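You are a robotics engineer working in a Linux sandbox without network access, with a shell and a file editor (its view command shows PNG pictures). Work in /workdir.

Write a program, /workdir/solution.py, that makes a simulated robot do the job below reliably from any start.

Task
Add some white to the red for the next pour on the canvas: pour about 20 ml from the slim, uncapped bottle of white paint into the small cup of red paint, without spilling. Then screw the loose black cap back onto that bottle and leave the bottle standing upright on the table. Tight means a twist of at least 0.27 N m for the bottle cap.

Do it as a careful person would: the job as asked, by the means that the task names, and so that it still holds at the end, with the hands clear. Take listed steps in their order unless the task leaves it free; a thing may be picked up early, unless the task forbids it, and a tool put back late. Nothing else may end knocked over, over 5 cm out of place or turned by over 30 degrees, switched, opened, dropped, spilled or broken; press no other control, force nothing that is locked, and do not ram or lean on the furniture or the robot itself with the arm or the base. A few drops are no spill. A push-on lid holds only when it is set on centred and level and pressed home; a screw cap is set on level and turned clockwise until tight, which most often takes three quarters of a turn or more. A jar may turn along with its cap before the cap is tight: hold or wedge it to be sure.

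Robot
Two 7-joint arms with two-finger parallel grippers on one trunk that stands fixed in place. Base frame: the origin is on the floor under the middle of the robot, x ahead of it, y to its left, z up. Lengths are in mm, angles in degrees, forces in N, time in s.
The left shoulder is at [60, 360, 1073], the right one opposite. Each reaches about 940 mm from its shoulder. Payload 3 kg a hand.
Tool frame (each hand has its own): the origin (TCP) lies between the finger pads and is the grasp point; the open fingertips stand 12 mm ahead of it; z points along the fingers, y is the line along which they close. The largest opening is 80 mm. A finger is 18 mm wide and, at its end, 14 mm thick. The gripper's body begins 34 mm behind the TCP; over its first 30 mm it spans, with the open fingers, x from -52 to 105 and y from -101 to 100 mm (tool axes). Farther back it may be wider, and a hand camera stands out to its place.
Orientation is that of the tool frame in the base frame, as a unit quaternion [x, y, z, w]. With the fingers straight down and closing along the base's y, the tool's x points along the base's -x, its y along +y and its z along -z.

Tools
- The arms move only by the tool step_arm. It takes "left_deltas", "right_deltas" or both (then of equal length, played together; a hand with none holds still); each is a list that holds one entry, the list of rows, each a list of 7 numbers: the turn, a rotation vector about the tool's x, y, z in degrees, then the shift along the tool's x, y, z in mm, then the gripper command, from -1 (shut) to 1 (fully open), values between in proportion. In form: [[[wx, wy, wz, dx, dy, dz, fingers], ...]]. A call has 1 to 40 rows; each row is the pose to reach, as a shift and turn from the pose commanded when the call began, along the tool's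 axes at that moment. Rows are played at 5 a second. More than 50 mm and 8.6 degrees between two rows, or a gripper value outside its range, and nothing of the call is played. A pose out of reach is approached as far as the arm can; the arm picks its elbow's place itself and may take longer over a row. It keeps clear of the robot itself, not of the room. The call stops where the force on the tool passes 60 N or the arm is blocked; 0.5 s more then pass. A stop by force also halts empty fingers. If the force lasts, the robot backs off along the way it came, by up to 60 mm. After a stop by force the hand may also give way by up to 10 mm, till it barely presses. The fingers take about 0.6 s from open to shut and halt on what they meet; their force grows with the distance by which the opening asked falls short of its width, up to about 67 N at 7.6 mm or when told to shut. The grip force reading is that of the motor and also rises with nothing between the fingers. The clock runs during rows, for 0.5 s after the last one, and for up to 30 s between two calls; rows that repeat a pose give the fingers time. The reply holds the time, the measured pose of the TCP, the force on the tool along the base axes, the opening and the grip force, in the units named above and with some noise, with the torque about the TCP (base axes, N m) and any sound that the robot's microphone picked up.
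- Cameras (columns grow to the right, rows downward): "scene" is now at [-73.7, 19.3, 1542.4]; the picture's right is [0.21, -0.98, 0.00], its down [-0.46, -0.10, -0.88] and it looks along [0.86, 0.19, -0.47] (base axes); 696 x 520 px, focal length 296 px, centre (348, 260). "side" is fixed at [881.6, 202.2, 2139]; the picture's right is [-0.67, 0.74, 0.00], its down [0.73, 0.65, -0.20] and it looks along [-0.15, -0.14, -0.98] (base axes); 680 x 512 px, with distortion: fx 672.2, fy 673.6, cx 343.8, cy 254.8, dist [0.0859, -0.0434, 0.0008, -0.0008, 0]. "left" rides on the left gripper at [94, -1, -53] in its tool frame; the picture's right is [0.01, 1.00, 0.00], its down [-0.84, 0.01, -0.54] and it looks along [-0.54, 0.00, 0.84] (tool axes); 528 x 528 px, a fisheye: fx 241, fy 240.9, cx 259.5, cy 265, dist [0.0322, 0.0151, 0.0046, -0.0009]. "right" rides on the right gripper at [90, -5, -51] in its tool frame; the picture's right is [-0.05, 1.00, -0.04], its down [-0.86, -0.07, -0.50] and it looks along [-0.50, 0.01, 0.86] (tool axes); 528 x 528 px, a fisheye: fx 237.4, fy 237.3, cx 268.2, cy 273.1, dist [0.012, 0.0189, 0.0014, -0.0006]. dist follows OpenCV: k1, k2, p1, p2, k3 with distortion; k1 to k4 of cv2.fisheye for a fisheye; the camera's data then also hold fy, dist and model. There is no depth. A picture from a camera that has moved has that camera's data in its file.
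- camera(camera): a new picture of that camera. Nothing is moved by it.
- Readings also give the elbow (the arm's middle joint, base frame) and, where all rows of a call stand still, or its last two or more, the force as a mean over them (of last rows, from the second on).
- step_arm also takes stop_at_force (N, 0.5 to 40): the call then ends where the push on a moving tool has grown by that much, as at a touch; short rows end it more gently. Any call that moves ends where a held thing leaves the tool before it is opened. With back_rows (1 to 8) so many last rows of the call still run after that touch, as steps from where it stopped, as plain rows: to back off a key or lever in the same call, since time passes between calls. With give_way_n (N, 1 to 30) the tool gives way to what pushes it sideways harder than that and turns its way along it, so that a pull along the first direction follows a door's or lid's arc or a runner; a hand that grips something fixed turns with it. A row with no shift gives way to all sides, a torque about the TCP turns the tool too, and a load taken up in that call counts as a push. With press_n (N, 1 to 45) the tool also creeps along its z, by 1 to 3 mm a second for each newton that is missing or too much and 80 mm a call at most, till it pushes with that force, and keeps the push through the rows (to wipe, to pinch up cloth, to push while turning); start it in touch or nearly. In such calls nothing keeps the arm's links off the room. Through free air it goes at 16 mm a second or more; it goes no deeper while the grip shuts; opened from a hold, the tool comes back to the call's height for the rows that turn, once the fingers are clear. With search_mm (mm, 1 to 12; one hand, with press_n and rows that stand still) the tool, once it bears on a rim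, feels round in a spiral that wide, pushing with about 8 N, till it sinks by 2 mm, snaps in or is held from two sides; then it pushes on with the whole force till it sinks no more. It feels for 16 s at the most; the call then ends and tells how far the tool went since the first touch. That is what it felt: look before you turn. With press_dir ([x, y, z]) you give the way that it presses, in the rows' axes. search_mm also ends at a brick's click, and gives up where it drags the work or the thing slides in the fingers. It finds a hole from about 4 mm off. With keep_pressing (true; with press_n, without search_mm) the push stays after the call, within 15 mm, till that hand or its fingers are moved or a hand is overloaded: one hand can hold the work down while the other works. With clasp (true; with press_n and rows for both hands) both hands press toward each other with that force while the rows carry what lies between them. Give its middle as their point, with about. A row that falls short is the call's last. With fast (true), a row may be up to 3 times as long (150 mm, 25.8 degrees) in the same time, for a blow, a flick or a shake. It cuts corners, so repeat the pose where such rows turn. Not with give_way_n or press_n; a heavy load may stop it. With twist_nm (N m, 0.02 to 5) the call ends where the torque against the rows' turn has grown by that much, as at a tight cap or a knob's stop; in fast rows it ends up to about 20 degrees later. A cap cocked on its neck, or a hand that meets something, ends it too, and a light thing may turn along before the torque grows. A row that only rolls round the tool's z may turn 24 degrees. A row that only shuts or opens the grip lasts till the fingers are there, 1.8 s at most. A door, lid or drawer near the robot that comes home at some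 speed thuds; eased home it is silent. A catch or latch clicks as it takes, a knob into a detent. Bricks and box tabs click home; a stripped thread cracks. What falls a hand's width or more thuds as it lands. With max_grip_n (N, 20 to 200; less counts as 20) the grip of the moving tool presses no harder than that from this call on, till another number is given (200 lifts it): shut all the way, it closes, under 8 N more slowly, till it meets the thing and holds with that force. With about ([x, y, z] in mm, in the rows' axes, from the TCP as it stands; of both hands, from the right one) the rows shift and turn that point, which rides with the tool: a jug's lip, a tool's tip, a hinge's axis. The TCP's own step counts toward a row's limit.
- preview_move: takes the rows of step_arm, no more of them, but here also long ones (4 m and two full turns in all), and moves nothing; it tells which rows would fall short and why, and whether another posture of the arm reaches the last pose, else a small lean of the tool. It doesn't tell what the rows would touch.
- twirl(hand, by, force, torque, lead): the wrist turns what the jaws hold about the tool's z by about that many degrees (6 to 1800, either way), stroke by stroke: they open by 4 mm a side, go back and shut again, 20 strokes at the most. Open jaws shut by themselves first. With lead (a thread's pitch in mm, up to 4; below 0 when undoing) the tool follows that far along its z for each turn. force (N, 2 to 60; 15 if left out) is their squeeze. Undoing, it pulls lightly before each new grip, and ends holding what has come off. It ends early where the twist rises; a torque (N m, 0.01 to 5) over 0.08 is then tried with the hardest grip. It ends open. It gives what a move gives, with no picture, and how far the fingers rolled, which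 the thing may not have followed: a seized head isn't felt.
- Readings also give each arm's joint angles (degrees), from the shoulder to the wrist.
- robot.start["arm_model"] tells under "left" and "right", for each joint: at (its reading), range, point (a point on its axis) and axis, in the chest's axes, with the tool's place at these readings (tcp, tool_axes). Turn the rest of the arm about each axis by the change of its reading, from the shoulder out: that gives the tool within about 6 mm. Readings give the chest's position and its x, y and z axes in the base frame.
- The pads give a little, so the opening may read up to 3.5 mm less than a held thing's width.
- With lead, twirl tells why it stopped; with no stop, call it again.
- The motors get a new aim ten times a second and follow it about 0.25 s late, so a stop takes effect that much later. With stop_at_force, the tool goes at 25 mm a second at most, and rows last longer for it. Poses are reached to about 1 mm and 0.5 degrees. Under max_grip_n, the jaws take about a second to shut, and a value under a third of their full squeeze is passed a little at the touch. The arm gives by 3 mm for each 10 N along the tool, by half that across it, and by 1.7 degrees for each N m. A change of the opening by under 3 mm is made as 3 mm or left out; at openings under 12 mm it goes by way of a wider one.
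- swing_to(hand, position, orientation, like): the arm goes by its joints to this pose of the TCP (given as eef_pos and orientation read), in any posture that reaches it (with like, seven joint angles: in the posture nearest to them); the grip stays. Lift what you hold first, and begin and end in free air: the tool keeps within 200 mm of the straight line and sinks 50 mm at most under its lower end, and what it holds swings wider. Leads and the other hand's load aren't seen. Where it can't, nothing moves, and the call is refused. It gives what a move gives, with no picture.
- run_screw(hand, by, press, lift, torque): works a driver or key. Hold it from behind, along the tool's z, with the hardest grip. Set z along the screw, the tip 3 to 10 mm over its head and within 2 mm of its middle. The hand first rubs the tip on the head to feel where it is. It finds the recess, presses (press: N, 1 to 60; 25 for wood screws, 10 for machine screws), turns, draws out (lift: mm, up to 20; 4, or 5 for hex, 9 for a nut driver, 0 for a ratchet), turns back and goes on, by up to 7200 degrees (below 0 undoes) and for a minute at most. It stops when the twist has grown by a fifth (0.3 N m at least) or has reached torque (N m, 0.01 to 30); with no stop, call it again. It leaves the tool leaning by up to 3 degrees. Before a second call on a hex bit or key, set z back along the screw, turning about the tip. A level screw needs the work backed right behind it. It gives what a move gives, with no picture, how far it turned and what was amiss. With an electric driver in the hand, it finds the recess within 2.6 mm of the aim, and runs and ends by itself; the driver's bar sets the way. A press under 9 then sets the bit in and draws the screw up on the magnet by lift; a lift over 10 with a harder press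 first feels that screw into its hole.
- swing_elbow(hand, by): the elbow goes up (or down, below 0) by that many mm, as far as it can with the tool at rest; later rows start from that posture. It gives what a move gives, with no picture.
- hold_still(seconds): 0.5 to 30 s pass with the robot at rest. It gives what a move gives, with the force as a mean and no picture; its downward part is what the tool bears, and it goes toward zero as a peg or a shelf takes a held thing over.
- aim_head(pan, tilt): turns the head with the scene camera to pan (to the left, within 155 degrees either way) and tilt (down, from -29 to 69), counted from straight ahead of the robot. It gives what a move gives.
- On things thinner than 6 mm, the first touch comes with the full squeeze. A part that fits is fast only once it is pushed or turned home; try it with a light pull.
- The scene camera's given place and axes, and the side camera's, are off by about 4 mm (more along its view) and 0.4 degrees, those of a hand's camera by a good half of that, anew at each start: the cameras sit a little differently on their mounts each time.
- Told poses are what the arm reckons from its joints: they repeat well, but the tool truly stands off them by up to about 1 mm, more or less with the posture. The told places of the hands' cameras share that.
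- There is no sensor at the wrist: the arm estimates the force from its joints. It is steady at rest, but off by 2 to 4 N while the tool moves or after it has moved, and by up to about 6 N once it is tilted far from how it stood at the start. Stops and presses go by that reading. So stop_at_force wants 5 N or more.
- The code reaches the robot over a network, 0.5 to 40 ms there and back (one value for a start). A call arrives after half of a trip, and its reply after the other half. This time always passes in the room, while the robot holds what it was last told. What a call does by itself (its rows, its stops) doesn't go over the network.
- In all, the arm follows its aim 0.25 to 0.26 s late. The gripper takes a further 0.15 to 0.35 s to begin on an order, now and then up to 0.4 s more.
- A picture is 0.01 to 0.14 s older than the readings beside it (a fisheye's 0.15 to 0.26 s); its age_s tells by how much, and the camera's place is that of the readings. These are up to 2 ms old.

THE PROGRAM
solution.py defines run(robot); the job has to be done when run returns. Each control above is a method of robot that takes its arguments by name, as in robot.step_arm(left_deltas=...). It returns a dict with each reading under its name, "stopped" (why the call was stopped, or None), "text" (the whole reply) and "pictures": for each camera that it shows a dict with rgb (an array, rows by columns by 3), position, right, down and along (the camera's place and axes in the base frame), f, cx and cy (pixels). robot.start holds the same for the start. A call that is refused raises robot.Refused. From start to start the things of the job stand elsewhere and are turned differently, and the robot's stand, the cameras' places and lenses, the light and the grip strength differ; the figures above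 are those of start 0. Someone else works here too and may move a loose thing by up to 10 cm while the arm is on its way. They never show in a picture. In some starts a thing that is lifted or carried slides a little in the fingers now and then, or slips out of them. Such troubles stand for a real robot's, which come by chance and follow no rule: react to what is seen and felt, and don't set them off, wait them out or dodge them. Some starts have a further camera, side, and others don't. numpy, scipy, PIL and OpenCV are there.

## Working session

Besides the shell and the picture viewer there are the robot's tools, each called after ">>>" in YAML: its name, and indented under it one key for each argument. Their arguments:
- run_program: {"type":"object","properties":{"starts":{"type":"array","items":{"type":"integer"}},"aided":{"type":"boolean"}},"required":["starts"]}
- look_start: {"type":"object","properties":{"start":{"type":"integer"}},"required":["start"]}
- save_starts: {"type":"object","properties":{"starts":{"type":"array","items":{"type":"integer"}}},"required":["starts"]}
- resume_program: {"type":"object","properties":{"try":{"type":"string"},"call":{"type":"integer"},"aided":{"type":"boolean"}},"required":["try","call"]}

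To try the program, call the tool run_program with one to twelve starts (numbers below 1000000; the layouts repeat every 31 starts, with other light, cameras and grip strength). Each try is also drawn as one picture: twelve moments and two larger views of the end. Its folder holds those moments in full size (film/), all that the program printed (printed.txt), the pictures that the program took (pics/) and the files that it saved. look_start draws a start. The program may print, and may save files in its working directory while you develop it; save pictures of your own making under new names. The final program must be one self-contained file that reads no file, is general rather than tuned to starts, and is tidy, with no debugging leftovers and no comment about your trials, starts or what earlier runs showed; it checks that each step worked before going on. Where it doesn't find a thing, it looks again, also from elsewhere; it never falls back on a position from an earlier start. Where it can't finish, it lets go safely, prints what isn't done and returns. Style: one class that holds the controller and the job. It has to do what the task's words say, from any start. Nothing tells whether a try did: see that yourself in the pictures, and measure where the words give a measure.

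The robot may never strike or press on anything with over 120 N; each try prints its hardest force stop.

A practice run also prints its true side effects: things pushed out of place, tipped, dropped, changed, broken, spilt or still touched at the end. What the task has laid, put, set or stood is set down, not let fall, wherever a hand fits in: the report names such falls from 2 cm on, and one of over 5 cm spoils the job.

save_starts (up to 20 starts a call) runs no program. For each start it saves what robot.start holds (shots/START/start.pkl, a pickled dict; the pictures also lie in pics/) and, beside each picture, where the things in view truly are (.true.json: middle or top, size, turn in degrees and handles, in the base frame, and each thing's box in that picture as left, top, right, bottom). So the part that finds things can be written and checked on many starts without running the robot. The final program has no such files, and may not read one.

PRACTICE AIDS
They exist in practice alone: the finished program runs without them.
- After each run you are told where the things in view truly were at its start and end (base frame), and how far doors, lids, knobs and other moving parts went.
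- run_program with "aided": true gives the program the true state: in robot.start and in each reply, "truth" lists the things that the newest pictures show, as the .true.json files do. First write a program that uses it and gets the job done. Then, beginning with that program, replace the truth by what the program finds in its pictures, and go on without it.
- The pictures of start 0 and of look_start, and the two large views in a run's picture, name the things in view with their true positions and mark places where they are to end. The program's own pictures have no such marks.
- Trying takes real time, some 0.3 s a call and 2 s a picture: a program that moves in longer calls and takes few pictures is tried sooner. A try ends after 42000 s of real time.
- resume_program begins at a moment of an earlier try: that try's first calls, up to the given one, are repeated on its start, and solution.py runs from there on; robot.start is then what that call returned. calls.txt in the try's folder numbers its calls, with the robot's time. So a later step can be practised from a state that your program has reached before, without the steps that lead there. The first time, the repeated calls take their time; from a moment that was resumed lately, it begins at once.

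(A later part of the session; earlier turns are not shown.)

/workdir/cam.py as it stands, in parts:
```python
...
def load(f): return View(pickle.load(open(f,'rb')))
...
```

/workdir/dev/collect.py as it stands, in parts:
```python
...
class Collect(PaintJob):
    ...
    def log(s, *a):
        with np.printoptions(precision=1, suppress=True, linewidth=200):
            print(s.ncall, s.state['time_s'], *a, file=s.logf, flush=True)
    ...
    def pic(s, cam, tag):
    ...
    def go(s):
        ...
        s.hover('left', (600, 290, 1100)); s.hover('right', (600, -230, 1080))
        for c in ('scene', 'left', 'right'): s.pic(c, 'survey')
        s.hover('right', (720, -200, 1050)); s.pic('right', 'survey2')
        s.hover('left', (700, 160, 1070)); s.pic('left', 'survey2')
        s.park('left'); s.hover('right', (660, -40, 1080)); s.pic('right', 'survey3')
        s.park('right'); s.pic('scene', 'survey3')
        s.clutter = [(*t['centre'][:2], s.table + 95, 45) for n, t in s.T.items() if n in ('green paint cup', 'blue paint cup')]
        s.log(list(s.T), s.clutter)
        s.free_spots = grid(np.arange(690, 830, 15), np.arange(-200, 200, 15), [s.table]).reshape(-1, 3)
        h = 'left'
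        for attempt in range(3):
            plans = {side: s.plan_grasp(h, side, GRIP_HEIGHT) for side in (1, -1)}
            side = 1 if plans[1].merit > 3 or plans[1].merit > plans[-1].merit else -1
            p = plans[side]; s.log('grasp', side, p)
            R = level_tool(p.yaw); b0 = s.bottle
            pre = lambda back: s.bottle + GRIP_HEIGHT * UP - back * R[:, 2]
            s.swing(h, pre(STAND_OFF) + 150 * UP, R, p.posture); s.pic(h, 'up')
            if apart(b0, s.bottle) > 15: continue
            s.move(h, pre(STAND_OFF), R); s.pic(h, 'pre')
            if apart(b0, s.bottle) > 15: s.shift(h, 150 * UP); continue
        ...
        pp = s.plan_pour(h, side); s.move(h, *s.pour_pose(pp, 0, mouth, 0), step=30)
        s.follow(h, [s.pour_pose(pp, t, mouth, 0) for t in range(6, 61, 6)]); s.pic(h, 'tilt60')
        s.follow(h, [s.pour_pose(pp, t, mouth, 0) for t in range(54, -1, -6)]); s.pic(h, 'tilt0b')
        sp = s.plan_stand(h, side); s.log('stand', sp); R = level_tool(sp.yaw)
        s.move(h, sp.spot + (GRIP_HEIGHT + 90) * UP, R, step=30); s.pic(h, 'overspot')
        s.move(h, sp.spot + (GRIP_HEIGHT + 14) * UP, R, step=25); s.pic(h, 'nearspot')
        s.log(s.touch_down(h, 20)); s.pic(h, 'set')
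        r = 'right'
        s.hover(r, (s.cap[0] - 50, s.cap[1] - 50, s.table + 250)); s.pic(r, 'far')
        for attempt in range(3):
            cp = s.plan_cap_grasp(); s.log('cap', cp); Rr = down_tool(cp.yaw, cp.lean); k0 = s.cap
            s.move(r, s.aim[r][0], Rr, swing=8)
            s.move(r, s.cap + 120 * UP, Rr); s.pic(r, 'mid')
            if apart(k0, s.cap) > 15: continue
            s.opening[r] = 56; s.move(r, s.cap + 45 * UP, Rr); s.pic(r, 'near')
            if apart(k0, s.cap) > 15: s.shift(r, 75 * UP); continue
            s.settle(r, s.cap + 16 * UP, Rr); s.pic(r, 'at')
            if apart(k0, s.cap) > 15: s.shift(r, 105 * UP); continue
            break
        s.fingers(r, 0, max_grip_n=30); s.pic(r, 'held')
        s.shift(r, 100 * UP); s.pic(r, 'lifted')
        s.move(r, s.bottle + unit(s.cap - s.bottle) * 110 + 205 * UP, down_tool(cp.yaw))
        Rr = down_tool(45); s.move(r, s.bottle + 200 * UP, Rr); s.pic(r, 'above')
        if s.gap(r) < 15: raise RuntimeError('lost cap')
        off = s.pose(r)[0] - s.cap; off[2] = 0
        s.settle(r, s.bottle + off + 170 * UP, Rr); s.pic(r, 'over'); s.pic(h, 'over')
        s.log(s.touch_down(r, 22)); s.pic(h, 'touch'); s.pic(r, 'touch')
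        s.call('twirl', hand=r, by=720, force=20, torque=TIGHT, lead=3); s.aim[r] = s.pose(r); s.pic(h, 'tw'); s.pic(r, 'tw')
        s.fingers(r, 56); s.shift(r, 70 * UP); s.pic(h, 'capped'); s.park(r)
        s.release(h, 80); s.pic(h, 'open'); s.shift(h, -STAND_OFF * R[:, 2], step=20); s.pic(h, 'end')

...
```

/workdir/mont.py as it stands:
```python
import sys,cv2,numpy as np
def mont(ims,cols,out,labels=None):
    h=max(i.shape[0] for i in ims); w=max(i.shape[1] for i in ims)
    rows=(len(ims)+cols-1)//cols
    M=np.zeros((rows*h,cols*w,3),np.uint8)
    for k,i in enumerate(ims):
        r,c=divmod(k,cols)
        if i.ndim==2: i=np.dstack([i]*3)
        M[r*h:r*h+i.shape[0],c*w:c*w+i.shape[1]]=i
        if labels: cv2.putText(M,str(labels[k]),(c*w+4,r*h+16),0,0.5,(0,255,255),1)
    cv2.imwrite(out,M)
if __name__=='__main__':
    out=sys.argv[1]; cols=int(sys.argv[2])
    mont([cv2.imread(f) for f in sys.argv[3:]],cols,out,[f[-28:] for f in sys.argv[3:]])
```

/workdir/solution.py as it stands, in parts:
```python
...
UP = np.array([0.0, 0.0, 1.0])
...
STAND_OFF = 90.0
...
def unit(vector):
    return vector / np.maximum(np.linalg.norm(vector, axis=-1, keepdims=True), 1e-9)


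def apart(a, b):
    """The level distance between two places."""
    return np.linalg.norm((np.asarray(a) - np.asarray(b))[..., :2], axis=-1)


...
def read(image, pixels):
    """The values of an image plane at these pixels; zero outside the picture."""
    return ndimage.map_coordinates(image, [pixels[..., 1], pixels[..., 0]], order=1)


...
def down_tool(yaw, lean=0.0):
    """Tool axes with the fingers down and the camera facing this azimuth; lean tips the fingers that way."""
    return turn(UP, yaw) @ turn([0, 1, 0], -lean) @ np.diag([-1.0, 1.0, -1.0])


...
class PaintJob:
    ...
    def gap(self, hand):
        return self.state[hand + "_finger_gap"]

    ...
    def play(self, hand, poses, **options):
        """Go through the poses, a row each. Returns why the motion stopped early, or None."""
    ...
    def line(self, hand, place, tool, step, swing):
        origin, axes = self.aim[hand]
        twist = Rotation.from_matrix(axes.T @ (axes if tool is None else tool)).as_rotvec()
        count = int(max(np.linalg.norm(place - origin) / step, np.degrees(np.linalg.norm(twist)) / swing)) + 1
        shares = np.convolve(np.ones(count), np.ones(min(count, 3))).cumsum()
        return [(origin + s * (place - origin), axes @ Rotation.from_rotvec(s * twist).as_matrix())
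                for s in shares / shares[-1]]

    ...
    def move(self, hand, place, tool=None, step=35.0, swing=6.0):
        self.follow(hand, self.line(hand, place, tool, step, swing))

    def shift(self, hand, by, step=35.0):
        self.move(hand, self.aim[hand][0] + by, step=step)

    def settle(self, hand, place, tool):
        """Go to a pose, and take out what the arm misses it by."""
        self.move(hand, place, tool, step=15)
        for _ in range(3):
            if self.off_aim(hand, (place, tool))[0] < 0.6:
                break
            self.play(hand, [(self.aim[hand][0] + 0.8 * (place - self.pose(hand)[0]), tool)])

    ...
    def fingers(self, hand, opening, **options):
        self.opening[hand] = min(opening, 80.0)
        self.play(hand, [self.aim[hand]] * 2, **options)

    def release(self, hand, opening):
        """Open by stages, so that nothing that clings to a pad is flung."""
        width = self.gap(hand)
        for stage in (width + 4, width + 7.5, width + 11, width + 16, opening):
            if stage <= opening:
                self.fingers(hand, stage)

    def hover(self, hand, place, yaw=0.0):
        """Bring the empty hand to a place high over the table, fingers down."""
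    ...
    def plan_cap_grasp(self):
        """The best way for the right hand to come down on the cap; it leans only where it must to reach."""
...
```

View /workdir/runs/011_start12/film.png

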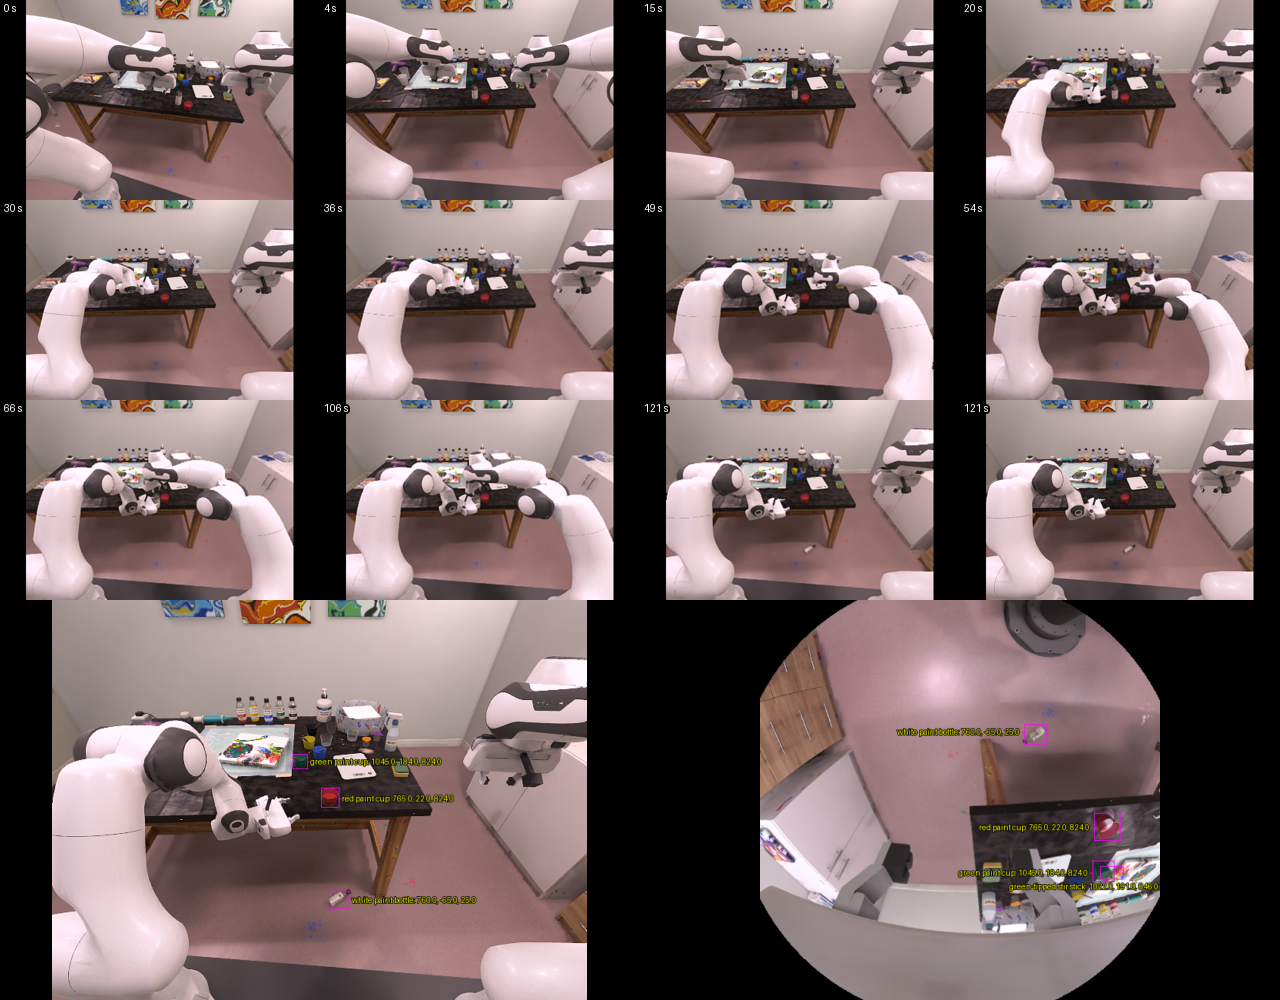

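```bash
cd /workdir && cat >> dv.py <<'EOF'
NAMES=dict(bottle='white paint bottle',cup='red paint cup',cap='bottle cap')
def metas(d):
    M=pickle.load(open(d+'/meta.pkl','rb'))
    for m in M: m['dir']=d
    return M
def picture(m):
    b='%s/pics/%03d_%s'%(m['dir'],m['n'],m['cam']); p=json.load(open(b+'.json')); p['rgb']=cv2.imread(b+'.png')[:,:,::-1]; return p
def tpose(m,h): return np.array(m['st'][h+'_eef_pos']),Rotation.from_quat(m['st'][h+'_orientation']).as_matrix()
def rundirs(*ns): return sorted([d for n in ns for d in glob.glob('/workdir/runs/%03d_start*'%n)],key=lambda d:(d.split('/')[-1][:3],int(d.split('start')[-1])))
EOF
cat > t.py <<'EOF'
from dv import *
import sys
for d in rundirs(*map(int,sys.argv[1:])):
    M=metas(d); print(d.split('/')[-1], 'tablez',M[-1]['truth'][NAMES['cup']]['foot_top_z'][0], 'F',max(m['st']['left_finger_force'] for m in M))
    last={}
    for m in M:
        for k,n in NAMES.items():
            if n not in m['seen']: continue
            c=np.array(m['truth'][n]['centre']); h={'bottle':'left','cap':'right'}.get(k)
            held=h and m['st'][h+'_finger_force']>10
            if held:
                p,R=tpose(m,h); c=R.T@(c-p)
            if k in last and last[k][0]==held and np.linalg.norm(c-last[k][1])>1.9: print('   ',m['n'],m['tag'],k,'held' if held else 'free',last[k][1],'->',c,m['truth'][n]['tilt'])
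            last[k]=(held,c)
EOF
python3 t.py 11; grep -v "^ " runs/011_start3/log.txt | tail -7 | cut -c1-220
```

```text
011_start0 tablez 804.0 F 67.3
011_start2 tablez 803.0 F 32.1
011_start3 tablez 793.0 F 55.9
011_start4 tablez 803.0 F 61.0
011_start6 tablez 807.0 F 38.5
011_start7 tablez 793.0 F 40.9
011_start8 tablez 809.0 F 34.9
    81 open cap free [735.  -4. 957.] -> [735.   0. 957.] 0
011_start10 tablez 792.0 F 57.0
011_start11 tablez 795.0 F 57.0
    35 tilt60 bottle held [12.6  -0.4  -0.61] -> [12.86  0.5  -2.5 ] 60
    59 above cap held [ 0.03 -0.53  8.2 ] -> [-0.12  0.06 11.4 ] 0
    78 open cap free [718.  -4. 943.] -> [724. -17. 943.] 0
011_start12 tablez 798.0 F 33.5
    84 open cap free [689.  86. 947.] -> [659.  80. 940.] 14
    86 end bottle free [676.  82. 870.] -> [760. -64.  25.] 90
011_start13 tablez 805.0 F 56.0
011_start14 tablez 794.0 F 49.0
50 53.4 right near [ 788.4 -240.4  837.8] 56.1 [('bottle', [735.0, -21.0, 870.0], 1), ('cup', [869.0, -4.0, 820.0], 0), ('cap', [788.0, -240.0, 801.0], 0)]
52 54.6 right at [ 788.2 -240.   808.8] 56.1 [('bottle', [735.0, -21.0, 870.0], 1), ('cup', [869.0, -4.0, 820.0], 0), ('cap', [788.0, -240.0, 801.0], 0)]
54 56.8 right held [ 788.2 -240.   809. ] 29.7 [('bottle', [735.0, -21.0, 870.0], 1), ('cup', [869.0, -4.0, 820.0], 0), ('cap', [788.0, -240.0, 802.0], 0)]
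55 58.2 step_arm ['stopped in row 5 (right hand): the held thing left the tool; the commanded pose is now the measured one']
55 58.2 Traceback (most recent call last):
RuntimeError: the right hand didn't get where it was sent (stopped in row 5 (right hand): the held thing left the tool; the commanded pose is now the measured one)
```

```bash
cd /workdir && grep -v "^ " runs/011_start0/log.txt | tail -7 | cut -c1-220; python3 - <<'EOF'
s=open('dev/collect.py').read()
s=s.replace("np.arange(690, 830, 15)","np.arange(735, 830, 15)")
s=s.replace("s.hover(r, (s.cap[0] - 50, s.cap[1] - 50, s.table + 250))","s.hover(r, (min(s.cap[0] - 50, 740), s.cap[1] - 50, s.table + 250))")
old=s[s.index("        for attempt in range(3):\n            cp ="):s.index("        s.move(r, s.bottle + unit(")]
new='''        for attempt in range(5):
            cp = s.plan_cap_grasp(); s.log('cap', cp); Rr = down_tool(cp.yaw, cp.lean); k0 = s.cap
            s.opening[r] = 80
            s.move(r, s.cap + 120 * UP, Rr); s.pic(r, 'mid')
            if apart(k0, s.cap) > 15: continue
            s.opening[r] = 56; s.move(r, s.cap + 45 * UP, Rr); s.pic(r, 'near')
            if apart(k0, s.cap) > 15: s.shift(r, 75 * UP); continue
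            s.settle(r, s.cap + 16 * UP, Rr); s.pic(r, 'at')
            if apart(k0, s.cap) > 15: s.shift(r, 105 * UP); continue
            s.fingers(r, 0, max_grip_n=30); s.pic(r, 'held')
            st = s.play(r, s.line(r, s.aim[r][0] + 100 * UP, None, 15, 6)); s.pic(r, 'lifted')
            if not st: break
'''
s=s.replace(old,new)
s=s.replace("s.release(h, 80); s.pic(h, 'open');","""w = s.gap(h)
        for g in (w + 4, w + 7.5, w + 11, w + 16, 80):
            s.fingers(h, g); s.pic(h, 'open')
        """)
s=s.replace("         s.shift(h, -STAND_OFF * R[:, 2], step=20)","        s.shift(h, -STAND_OFF * R[:, 2], step=20)")
open('dev/collect.py','w').write(s)
EOF
cat src/*.py dev/collect.py > solution.py && python3 -c "import solution"
```

```text
42 44.6 True
43 44.6 left set [ 690.9 -200.4  867.3] 50.8 [('bottle', [693.0, -200.0, 881.0], 0), ('cup', [675.0, 129.0, 831.0], 0), ('cap', [799.0, -122.0, 812.0], 0)]
45 47.1 right far [ 749.  -171.4 1053. ] 80.0 [('bottle', [692.0, -199.0, 881.0], 0), ('cup', [675.0, 129.0, 831.0], 0), ('cap', [799.0, -122.0, 812.0], 0)]
45 47.1 cap namespace(merit=np.float64(-16.608586858923008), yaw=np.float64(197.86079655101864), lean=0)
46 52.5 Traceback (most recent call last):
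RuntimeError: the right hand didn't get where it was sent (out of reach)
```

>>> run_program:
  starts: [15,16,17,18,19,20,21,23,24,25,26,27]
  aided: true

```text
start 15: the program ran to its end; ended at 114 s after 89 calls; force stops 0; side effects: none; picture: runs/012_start15/film.png
truly, at the start (base frame, mm): white paint bottle middle [818.0, -110.0, 876.0], turned 66.0 degrees; red paint cup middle [742.0, 118.0, 826.0], turned 2.0 degrees; bottle cap middle [752.0, -261.0, 808.0], turned -85.0 degrees
truly, at the end (base frame, mm): white paint bottle middle [737.0, -20.0, 876.0], turned 83.0 degrees; red paint cup middle [742.0, 118.0, 826.0], turned 2.0 degrees; bottle cap middle [737.0, -20.0, 948.0], turned 1.0 degrees; green paint cup middle [945.0, -70.0, 826.0], turned -145.0 degrees; green-tipped stir stick middle [958.0, -50.0, 848.0], turned 57.0 degrees; scale middle [1002.0, -281.0, 809.0], turned -40.0 degrees; blue-tipped stir stick middle [1087.0, -51.0, 845.0], turned -161.0 degrees
truly, parts that move: scale tare button slides from 0 (shut) to 2 (open) mm: -0 at the start, -0 to -0 on the way, -0 at the end; orange pot lid turns from 0 (shut) to 130 (open) degrees: -0 at the start, -0 to -0 on the way, -0 at the end; spray bottle trigger turns from 0 (shut) to 20 (open) degrees: -0 at the start, -0 to -0 on the way, -0 at the end

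start 16: the program ran to its end; ended at 123 s after 86 calls; force stops 0; side effects: none; picture: runs/012_start16/film.png
truly, at the start (base frame, mm): white paint bottle middle [755.0, -153.0, 868.0], turned -56.0 degrees; red paint cup middle [837.0, 156.0, 818.0], turned -58.0 degrees; green-tipped stir stick middle [919.0, 23.0, 839.0], turned 122.0 degrees; bottle cap middle [768.0, -226.0, 799.0], turned -77.0 degrees; green paint cup middle [931.0, 3.0, 818.0], turned -80.0 degrees
truly, at the end (base frame, mm): white paint bottle middle [736.0, -20.0, 868.0], turned -44.0 degrees; red paint cup middle [837.0, 156.0, 818.0], turned -58.0 degrees; bottle cap middle [736.0, -20.0, 940.0], turned -131.0 degrees; green-tipped stir stick middle [919.0, 23.0, 839.0], turned 122.0 degrees; green paint cup middle [931.0, 3.0, 818.0], turned -80.0 degrees; scale tare button middle [891.0, -216.0, 810.0], slid to -0.0 (shut 0.0, open 2.0); scale middle [992.0, -207.0, 800.0], turned -118.0 degrees
truly, parts that move: scale tare button slides from 0 (shut) to 2 (open) mm: -0 at the start, -0 to -0 on the way, -0 at the end; spray bottle trigger turns from 0 (shut) to 20 (open) degrees: -0 at the start, -0 to -0 on the way, -0 at the end

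start 17: the program ran to its end; ended at 124 s after 88 calls; force stops 0; side effects: none; picture: runs/012_start17/film.png
truly, at the start (base frame, mm): white paint bottle middle [859.0, 78.0, 872.0], turned -67.0 degrees; red paint cup middle [726.0, 388.0, 822.0], turned 140.0 degrees; bottle cap middle [787.0, -158.0, 804.0], turned -126.0 degrees
truly, at the end (base frame, mm): white paint bottle middle [735.0, 26.0, 872.0], turned -66.0 degrees; red paint cup middle [726.0, 388.0, 822.0], turned 140.0 degrees; bottle cap middle [735.0, 26.0, 944.0], turned 160.0 degrees; scale tare button middle [881.0, -89.0, 815.0], slid to -0.0 (shut 0.0, open 2.0); green paint cup middle [934.0, 134.0, 822.0], turned -121.0 degrees; green-tipped stir stick middle [938.0, 157.0, 844.0], turned 81.0 degrees; scale middle [983.0, -87.0, 805.0], turned -121.0 degrees; blue-tipped stir stick middle [1039.0, 110.0, 841.0], turned -147.0 degrees; blue paint cup middle [1057.0, 122.0, 822.0], turned -43.0 degrees
truly, parts that move: scale tare button slides from 0 (shut) to 2 (open) mm: -0 at the start, -0 to -0 on the way, -0 at the end; spray bottle trigger turns from 0 (shut) to 20 (open) degrees: -0 at the start, -0 to -0 on the way, -0 at the end; orange pot lid turns from 0 (shut) to 130 (open) degrees: -0 at the start, -0 to -0 on the way, -0 at the end

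start 18: the program ran to its end; ended at 110 s after 87 calls; force stops 0; side effects: none; picture: runs/012_start18/film.png
truly, at the start (base frame, mm): white paint bottle middle [690.0, -167.0, 876.0], turned 19.0 degrees; red paint cup middle [819.0, 66.0, 826.0], turned 103.0 degrees; bottle cap middle [758.0, -187.0, 807.0], turned -39.0 degrees
truly, at the end (base frame, mm): white paint bottle middle [736.0, 10.0, 876.0], turned 31.0 degrees; red paint cup middle [819.0, 66.0, 826.0], turned 103.0 degrees; bottle cap middle [736.0, 10.0, 948.0], turned 23.0 degrees; green paint cup middle [927.0, 60.0, 826.0], turned -132.0 degrees; green-tipped stir stick middle [935.0, 82.0, 847.0], turned 70.0 degrees; scale tare button middle [927.0, -230.0, 819.0], slid to -0.0 (shut 0.0, open 2.0); blue-tipped stir stick middle [1037.0, 10.0, 845.0], turned 140.0 degrees; blue paint cup middle [1053.0, -4.0, 826.0], turned -116.0 degrees; scale middle [1015.0, -180.0, 808.0], turned -93.0 degrees
truly, parts that move: scale tare button slides from 0 (shut) to 2 (open) mm: -0 at the start, -0 to -0 on the way, -0 at the end; spray bottle trigger turns from 0 (shut) to 20 (open) degrees: -0 at the start, -0 to -0 on the way, -0 at the end

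start 19: the program ran to its end; ended at 112 s after 85 calls; force stops 0; side effects: none; picture: runs/012_start19/film.png
truly, at the start (base frame, mm): white paint bottle middle [727.0, -183.0, 880.0], turned -38.0 degrees; red paint cup middle [828.0, 115.0, 829.0], turned 10.0 degrees; bottle cap middle [731.0, -261.0, 811.0], turned -131.0 degrees
truly, at the end (base frame, mm): white paint bottle middle [736.0, -20.0, 880.0], turned -25.0 degrees; red paint cup middle [828.0, 115.0, 829.0], turned 10.0 degrees; bottle cap middle [736.0, -20.0, 952.0], turned -47.0 degrees; green paint cup middle [884.0, -74.0, 829.0], turned -155.0 degrees; green-tipped stir stick middle [900.0, -57.0, 851.0], turned 47.0 degrees; blue-tipped stir stick middle [993.0, -89.0, 849.0], turned -176.0 degrees; blue paint cup middle [1015.0, -88.0, 829.0], turned -72.0 degrees; scale middle [989.0, -281.0, 812.0], turned -73.0 degrees; scale tare button middle [923.0, -359.0, 822.0], slid to -0.0 (shut 0.0, open 2.0)
truly, parts that move: scale tare button slides from 0 (shut) to 2 (open) mm: -0 at the start, -0 to -0 on the way, -0 at the end; spray bottle trigger turns from 0 (shut) to 20 (open) degrees: -0 at the start, -0 to -0 on the way, -0 at the end

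start 20: the program ran to its end; ended at 61 s after 57 calls; force stops 0; side effects: bottle white is still touched; bottle white/cap is still touched; picture: runs/012_start20/film.png
truly, at the start (base frame, mm): white paint bottle middle [848.0, 112.0, 879.0], turned 119.0 degrees; red paint cup middle [832.0, 350.0, 829.0], turned -48.0 degrees; bottle cap middle [856.0, -118.0, 810.0], turned -26.0 degrees
truly, at the end (base frame, mm): white paint bottle middle [734.0, 25.0, 879.0], turned 115.0 degrees; red paint cup middle [832.0, 350.0, 829.0], turned -48.0 degrees; bottle cap middle [811.0, -70.0, 984.0], turned -26.0 degrees; scale tare button middle [1023.0, -158.0, 821.0], slid to -0.0 (shut 0.0, open 2.0); green-tipped stir stick middle [1021.0, 116.0, 850.0], turned 100.0 degrees; green paint cup middle [1026.0, 93.0, 829.0], turned -102.0 degrees; scale middle [1108.0, -102.0, 811.0], turned -89.0 degrees; sponge middle [1123.0, -303.0, 819.0]; blue-tipped stir stick middle [1179.0, 126.0, 848.0], turned 113.0 degrees; blue paint cup middle [1188.0, 106.0, 829.0], turned -143.0 degrees
truly, parts that move: scale tare button slides from 0 (shut) to 2 (open) mm: -0 at the start, -0 to -0 on the way, -0 at the end; spray bottle trigger turns from 0 (shut) to 20 (open) degrees: -0 at the start, -0 to -0 on the way, -0 at the end; orange pot lid turns from 0 (shut) to 130 (open) degrees: -0 at the start, -0 to -0 on the way, -0 at the end
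Traceback (most recent call last):
  File "solution.py", line 570, in go
    s.move(r, s.bottle + unit(s.cap - s.bottle) * 110 + 205 * UP, down_tool(cp.yaw))
    ~~~~~~^^^^^^^^^^^^^^^^^^^^^^^^^^^^^^^^^^^^^^^^^^^^^^^^^^^^^^^^^^^^^^^^^^^^^^^^^^
  File "solution.py", line 321, in move
    self.follow(hand, self.line(hand, place, tool, step, swing))
    ~~~~~~~~~~~^^^^^^^^^^^^^^^^^^^^^^^^^^^^^^^^^^^^^^^^^^^^^^^^^
  File "solution.py", line 318, in follow
    raise RuntimeError(f"the {hand} hand didn't get where it was sent ({stopped or 'out of reach'})")
RuntimeError: the right hand didn't get where it was sent (out of reach)

start 21: the program ran to its end; ended at 125 s after 83 calls; force stops 0; side effects: none; picture: runs/012_start21/film.png
truly, at the start (base frame, mm): white paint bottle middle [710.0, -7.0, 881.0], turned 64.0 degrees; red paint cup middle [846.0, 377.0, 831.0], turned -157.0 degrees; bottle cap middle [772.0, -77.0, 812.0], turned -49.0 degrees
truly, at the end (base frame, mm): white paint bottle middle [734.0, 42.0, 881.0], turned 72.0 degrees; red paint cup middle [846.0, 377.0, 831.0], turned -157.0 degrees; bottle cap middle [734.0, 42.0, 953.0], turned -173.0 degrees; scale tare button middle [942.0, -139.0, 823.0], slid to -0.0 (shut 0.0, open 2.0); scale middle [980.0, -45.0, 813.0], turned -55.0 degrees; green paint cup middle [934.0, 216.0, 831.0], turned -138.0 degrees; green-tipped stir stick middle [944.0, 238.0, 852.0], turned 64.0 degrees; sponge middle [964.0, -232.0, 821.0]; blue-tipped stir stick middle [1034.0, 182.0, 850.0], turned -175.0 degrees; blue paint cup middle [1055.0, 184.0, 831.0], turned -71.0 degrees
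truly, parts that move: scale tare button slides from 0 (shut) to 2 (open) mm: -0 at the start, -0 to -0 on the way, -0 at the end; spray bottle trigger turns from 0 (shut) to 20 (open) degrees: -0 at the start, -0 to -0 on the way, -0 at the end

start 23: the program ran to its end; ended at 110 s after 87 calls; force stops 0; side effects: none; picture: runs/012_start23/film.png
truly, at the start (base frame, mm): white paint bottle middle [683.0, 20.0, 878.0], turned -11.0 degrees; red paint cup middle [829.0, 52.0, 828.0], turned -83.0 degrees; bottle cap middle [819.0, -139.0, 810.0], turned -118.0 degrees
truly, at the end (base frame, mm): white paint bottle middle [735.0, 25.0, 878.0], turned -4.0 degrees; red paint cup middle [829.0, 52.0, 828.0], turned -83.0 degrees; bottle cap middle [735.0, 25.0, 950.0], turned -70.0 degrees; scale tare button middle [919.0, -137.0, 821.0], slid to -0.0 (shut 0.0, open 2.0); green-tipped stir stick middle [950.0, 170.0, 849.0], turned 123.0 degrees; green paint cup middle [963.0, 150.0, 828.0], turned -79.0 degrees; scale middle [1021.0, -130.0, 811.0], turned -119.0 degrees; blue-tipped stir stick middle [1056.0, 157.0, 847.0], turned 121.0 degrees; blue paint cup middle [1067.0, 139.0, 828.0], turned -135.0 degrees
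truly, parts that move: scale tare button slides from 0 (shut) to 2 (open) mm: -0 at the start, -0 to -0 on the way, -0 at the end; spray bottle trigger turns from 0 (shut) to 20 (open) degrees: -0 at the start, -0 to -0 on the way, -0 at the end

start 24: the program ran to its end; ended at 119 s after 86 calls; force stops 0; side effects: none; picture: runs/012_start24/film.png
truly, at the start (base frame, mm): white paint bottle middle [788.0, -104.0, 876.0], turned 143.0 degrees; red paint cup middle [849.0, 63.0, 826.0], turned -86.0 degrees; bottle cap middle [776.0, -196.0, 807.0], turned -105.0 degrees
truly, at the end (base frame, mm): white paint bottle middle [737.0, -3.0, 876.0], turned 151.0 degrees; red paint cup middle [849.0, 63.0, 826.0], turned -86.0 degrees; bottle cap middle [737.0, -3.0, 948.0], turned -159.0 degrees; scale tare button middle [892.0, -98.0, 819.0], slid to -0.0 (shut 0.0, open 2.0); green paint cup middle [983.0, 70.0, 826.0], turned -128.0 degrees; green-tipped stir stick middle [990.0, 93.0, 847.0], turned 74.0 degrees; scale middle [986.0, -139.0, 808.0], turned -146.0 degrees
truly, parts that move: scale tare button slides from 0 (shut) to 2 (open) mm: -0 at the start, -0 to -0 on the way, -0 at the end; spray bottle trigger turns from 0 (shut) to 20 (open) degrees: -0 at the start, -0 to -0 on the way, -0 at the end; orange pot lid turns from 0 (shut) to 130 (open) degrees: -0 at the start, -0 to -0 on the way, -0 at the end

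start 25: the program ran to its end; ended at 119 s after 84 calls; force stops 0; side effects: none; picture: runs/012_start25/film.png
truly, at the start (base frame, mm): white paint bottle middle [875.0, 30.0, 883.0], turned 160.0 degrees; red paint cup middle [726.0, 195.0, 833.0], turned -147.0 degrees; bottle cap middle [833.0, -131.0, 815.0], turned -108.0 degrees
truly, at the end (base frame, mm): white paint bottle middle [735.0, 26.0, 883.0], turned 160.0 degrees; red paint cup middle [726.0, 195.0, 833.0], turned -147.0 degrees; bottle cap middle [735.0, 26.0, 955.0], turned -107.0 degrees; scale tare button middle [960.0, -144.0, 826.0], slid to -0.0 (shut 0.0, open 2.0); green-tipped stir stick middle [978.0, 152.0, 855.0], turned 137.0 degrees; green paint cup middle [995.0, 135.0, 833.0], turned -65.0 degrees; scale middle [1055.0, -106.0, 816.0], turned -101.0 degrees
truly, parts that move: scale tare button slides from 0 (shut) to 2 (open) mm: -0 at the start, -0 to -0 on the way, -0 at the end; orange pot lid turns from 0 (shut) to 130 (open) degrees: -0 at the start, -0 to -0 on the way, -0 at the end; spray bottle trigger turns from 0 (shut) to 20 (open) degrees: -0 at the start, -0 to -0 on the way, -0 at the end

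start 26: the program ran to its end; ended at 110 s after 83 calls; force stops 0; side effects: bottle white is still touched; picture: runs/012_start26/film.png
truly, at the start (base frame, mm): white paint bottle middle [781.0, -7.0, 883.0], turned 107.0 degrees; red paint cup middle [789.0, 237.0, 833.0], turned -116.0 degrees; bottle cap middle [817.0, -281.0, 815.0], turned -72.0 degrees
truly, at the end (base frame, mm): white paint bottle middle [639.0, -21.0, 883.0], turned 96.0 degrees; red paint cup middle [789.0, 237.0, 833.0], turned -116.0 degrees; bottle cap middle [639.0, -21.0, 955.0], turned -13.0 degrees; green paint cup middle [984.0, -31.0, 833.0], turned -124.0 degrees; green-tipped stir stick middle [989.0, -8.0, 854.0], turned 78.0 degrees; scale tare button middle [960.0, -272.0, 826.0], slid to -0.0 (shut 0.0, open 2.0)
truly, parts that move: scale tare button slides from 0 (shut) to 2 (open) mm: -0 at the start, -0 to -0 on the way, -0 at the end; spray bottle trigger turns from 0 (shut) to 20 (open) degrees: -0 at the start, -0 to -0 on the way, -0 at the end; orange pot lid turns from 0 (shut) to 130 (open) degrees: -0 at the start, -0 to -0 on the way, -0 at the end

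start 27: the program ran to its end; ended at 112 s after 87 calls; force stops 0; side effects: none; picture: runs/012_start27/film.png
truly, at the start (base frame, mm): white paint bottle middle [778.0, -66.0, 872.0], turned 60.0 degrees; red paint cup middle [769.0, 34.0, 821.0], turned 58.0 degrees; bottle cap middle [786.0, -261.0, 803.0], turned -90.0 degrees
truly, at the end (base frame, mm): white paint bottle middle [735.0, -80.0, 872.0], turned 51.0 degrees; red paint cup middle [769.0, 34.0, 821.0], turned 58.0 degrees; bottle cap middle [735.0, -80.0, 944.0], turned -51.0 degrees; scale tare button middle [891.0, -258.0, 814.0], slid to -0.0 (shut 0.0, open 2.0); green-tipped stir stick middle [963.0, -62.0, 843.0], turned 159.0 degrees; green paint cup middle [986.0, -70.0, 821.0], turned -43.0 degrees; scale middle [987.0, -223.0, 804.0], turned -103.0 degrees; sponge middle [909.0, -416.0, 811.0]
truly, parts that move: scale tare button slides from 0 (shut) to 2 (open) mm: -0 at the start, -0 to -0 on the way, -0 at the end; spray bottle trigger turns from 0 (shut) to 20 (open) degrees: -0 at the start, -0 to -0 on the way, -0 at the end; orange pot lid turns from 0 (shut) to 130 (open) degrees: -0 at the start, -0 to -0 on the way, -0 at the end
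```

```bash
cd /workdir && cp t.py events.py && python3 events.py 12; grep -v "^ " runs/012_start26/log.txt | tail -11 | cut -c1-200; grep -h twirl runs/01[12]*/log.txt | cut -c1-150; mkdir -p v; python3 - <<'EOF'
from dv import *
M=metas('runs/012_start26'); ms=[m for m in M if m['tag'] in('capped','open','end')]
for m in ms: print(m['tag'],m['st']['left_force'],m['st']['left_torque'],m['st']['left_finger_force'])
mont([picture(m)['rgb'][:,:,::-1] for m in ms[-3:]],3,'v/a.png')
EOF
```

```text
012_start15 tablez 800.0 F 39.0
012_start16 tablez 791.0 F 66.4
012_start17 tablez 796.0 F 32.6
012_start18 tablez 799.0 F 57.2
012_start19 tablez 803.0 F 46.6
012_start20 tablez 802.0 F 36.3
012_start21 tablez 804.0 F 63.3
    37 tilt0b bottle held [13.22 -1.74 -1.15] -> [14.8  -0.95  0.35] 0
012_start23 tablez 802.0 F 46.4
012_start24 tablez 799.0 F 43.4
    78 open cap free [738.  -5. 948.] -> [737.  -3. 948.] 0
012_start25 tablez 807.0 F 35.4
012_start26 tablez 807.0 F 68.2
    73 open cap free [735. -20. 955.] -> [729. -19. 955.] 0
    75 open bottle free [729. -19. 883.] -> [729. -17. 883.] 0
    75 open cap free [729. -19. 955.] -> [729. -17. 955.] 0
    77 open bottle free [729. -17. 883.] -> [729. -15. 883.] 0
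    77 open cap free [729. -17. 955.] -> [729. -15. 955.] 0
    79 open bottle free [729. -15. 883.] -> [729. -13. 883.] 0
    79 open cap free [729. -15. 955.] -> [729. -13. 955.] 0
    81 open bottle free [729. -13. 883.] -> [728.  -7. 883.] 0
    81 open cap free [729. -13. 955.] -> [728.  -7. 955.] 0
    83 end bottle free [728.  -7. 883.] -> [639. -21. 883.] 0
    83 end cap free [728.  -7. 955.] -> [639. -21. 955.] 0
012_start27 tablez 795.0 F 33.0
64 66.8 right touch [735.1 -19.7 966.5] 29.8 [('bottle', [735.0, -20.0, 883.0], 0), ('cup', [789.0, 237.0, 833.0], 0), ('cap', [735.0, -20.0, 958.0], 0)]
65 95.3 twirl ['fingers rolled: 269.0', 'strokes: 4', 'stopped: the twist at the wrist rose to the torque asked for']
66 95.3 left tw [735.4 -19.4 870.5] 52.2 [('bottle', [735.0, -20.0, 883.0], 0), ('cup', [789.0, 237.0, 833.0], 0), ('cap', [735.0, -20.0, 955.0], 0)]
67 95.3 right tw [735.  -19.8 963.5] 45.8 [('bottle', [735.0, -20.0, 883.0], 0), ('cup', [789.0, 237.0, 833.0], 0), ('cap', [735.0, -20.0, 955.0], 0)]
70 98.0 left capped [735.4 -19.4 870.5] 52.2 [('bottle', [735.0, -20.0, 883.0], 0), ('cup', [789.0, 237.0, 833.0], 0), ('cap', [735.0, -20.0, 955.0], 0)]
73 102.5 left open [735.4 -19.4 870.5] 56.3 [('bottle', [729.0, -19.0, 883.0], 0), ('cup', [789.0, 237.0, 833.0], 0), ('cap', [729.0, -19.0, 955.0], 0)]
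75 103.9 left open [735.4 -19.4 870.5] 59.2 [('bottle', [729.0, -17.0, 883.0], 0), ('cup', [789.0, 237.0, 833.0], 0), ('cap', [729.0, -17.0, 955.0], 0)]
77 105.4 left open [735.4 -19.3 870.5] 63.4 [('bottle', [729.0, -15.0, 883.0], 0), ('cup', [789.0, 237.0, 833.0], 0), ('cap', [729.0, -15.0, 955.0], 0)]
79 106.8 left open [735.4 -19.4 870.5] 68.2 [('bottle', [729.0, -13.0, 883.0], 0), ('cup', [789.0, 237.0, 833.0], 0), ('cap', [729.0, -13.0, 955.0], 0)]
81 108.1 left open [735.4 -19.3 870.5] 80.0 [('bottle', [728.0, -7.0, 883.0], 0), ('cup', [789.0, 237.0, 833.0], 0), ('cap', [728.0, -7.0, 955.0], 0)]
83 110.1 left end [646.9 -32.8 870.7] 80.0 [('bottle', [639.0, -21.0, 883.0], 0), ('cup', [789.0, 237.0, 833.0], 0), ('cap', [639.0, -21.0, 955.0], 0)]
70 112.4 twirl ['fingers rolled: 413.0', 'strokes: 5', 'stopped: the twist at the wrist rose to the torque asked for']
66 103.7 twirl ['fingers rolled: 387.0', 'strokes: 5', 'stopped: the twist at the wrist rose to the torque asked for']
72 106.4 twirl ['fingers rolled: 384.0', 'strokes: 5', 'stopped: the twist at the wrist rose to the torque asked for']
72 104.9 twirl ['fingers rolled: 259.0', 'strokes: 4', 'stopped: the twist at the wrist rose to the torque asked for']
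72 136.3 twirl ['fingers rolled: 439.0', 'strokes: 8']
69 93.4 twirl ['fingers rolled: 259.0', 'strokes: 4', 'stopped: the twist at the wrist rose to the torque asked for']
66 104.2 twirl ['fingers rolled: 252.0', 'strokes: 5', 'stopped: the twist at the wrist rose to the torque asked for']
66 99.4 twirl ['fingers rolled: 253.0', 'strokes: 4', 'stopped: the twist at the wrist rose to the torque asked for']
69 107.2 twirl ['fingers rolled: 394.0', 'strokes: 5', 'stopped: the twist at the wrist rose to the torque asked for']
71 98.7 twirl ['fingers rolled: 266.0', 'strokes: 4', 'stopped: the twist at the wrist rose to the torque asked for']
68 108.9 twirl ['fingers rolled: 394.0', 'strokes: 5', 'stopped: the twist at the wrist rose to the torque asked for']
70 109.2 twirl ['fingers rolled: 381.0', 'strokes: 5', 'stopped: the twist at the wrist rose to the torque asked for']
69 96.2 twirl ['fingers rolled: 266.0', 'strokes: 4', 'stopped: the twist at the wrist rose to the torque asked for']
67 96.1 twirl ['fingers rolled: 259.0', 'strokes: 4', 'stopped: the twist at the wrist rose to the torque asked for']
65 111.1 twirl ['fingers rolled: 394.0', 'strokes: 5', 'stopped: the twist at the wrist rose to the torque asked for']
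69 95.7 twirl ['fingers rolled: 259.0', 'strokes: 4', 'stopped: the twist at the wrist rose to the torque asked for']
68 105.1 twirl ['fingers rolled: 394.0', 'strokes: 5', 'stopped: the twist at the wrist rose to the torque asked for']
66 104.9 twirl ['fingers rolled: 394.0', 'strokes: 5', 'stopped: the twist at the wrist rose to the torque asked for']
65 95.3 twirl ['fingers rolled: 269.0', 'strokes: 4', 'stopped: the twist at the wrist rose to the torque asked for']
69 97.1 twirl ['fingers rolled: 269.0', 'strokes: 4', 'stopped: the twist at the wrist rose to the torque asked for']
capped [-0.1, 0.4, -1.1] [0.22, -0.66, -0.16] 66.8
open [0.3, 0.4, -1.5] [0.19, -0.63, -0.22] 0.1
open [0.2, 0.4, -1.6] [0.21, -0.62, -0.2] 0.1
open [0.4, 0.5, -1.6] [0.19, -0.64, -0.22] 0.0
open [0.5, 0.3, -1.5] [0.22, -0.66, -0.21] 0.2
open [0.3, 0.4, -1.5] [0.23, -0.62, -0.2] 0.0
end [1.0, 0.2, -2.4] [0.2, -0.7, -0.22] 0.0Traceback (most recent call last):
  File "<stdin>", line 4, in <module>
  File "/workdir/dv.py", line 32, in picture
    b='%s/pics/%03d_%s'%(m['dir'],m['n'],m['cam']); p=json.load(open(b+'.json')); p['rgb']=cv2.imread(b+'.png')[:,:,::-1]; return p
                                                                ~~~~^^^^^^^^^^^
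FileNotFoundError: [Errno 2] No such file or directory: 'runs/012_start26/pics/079_left.json'
```

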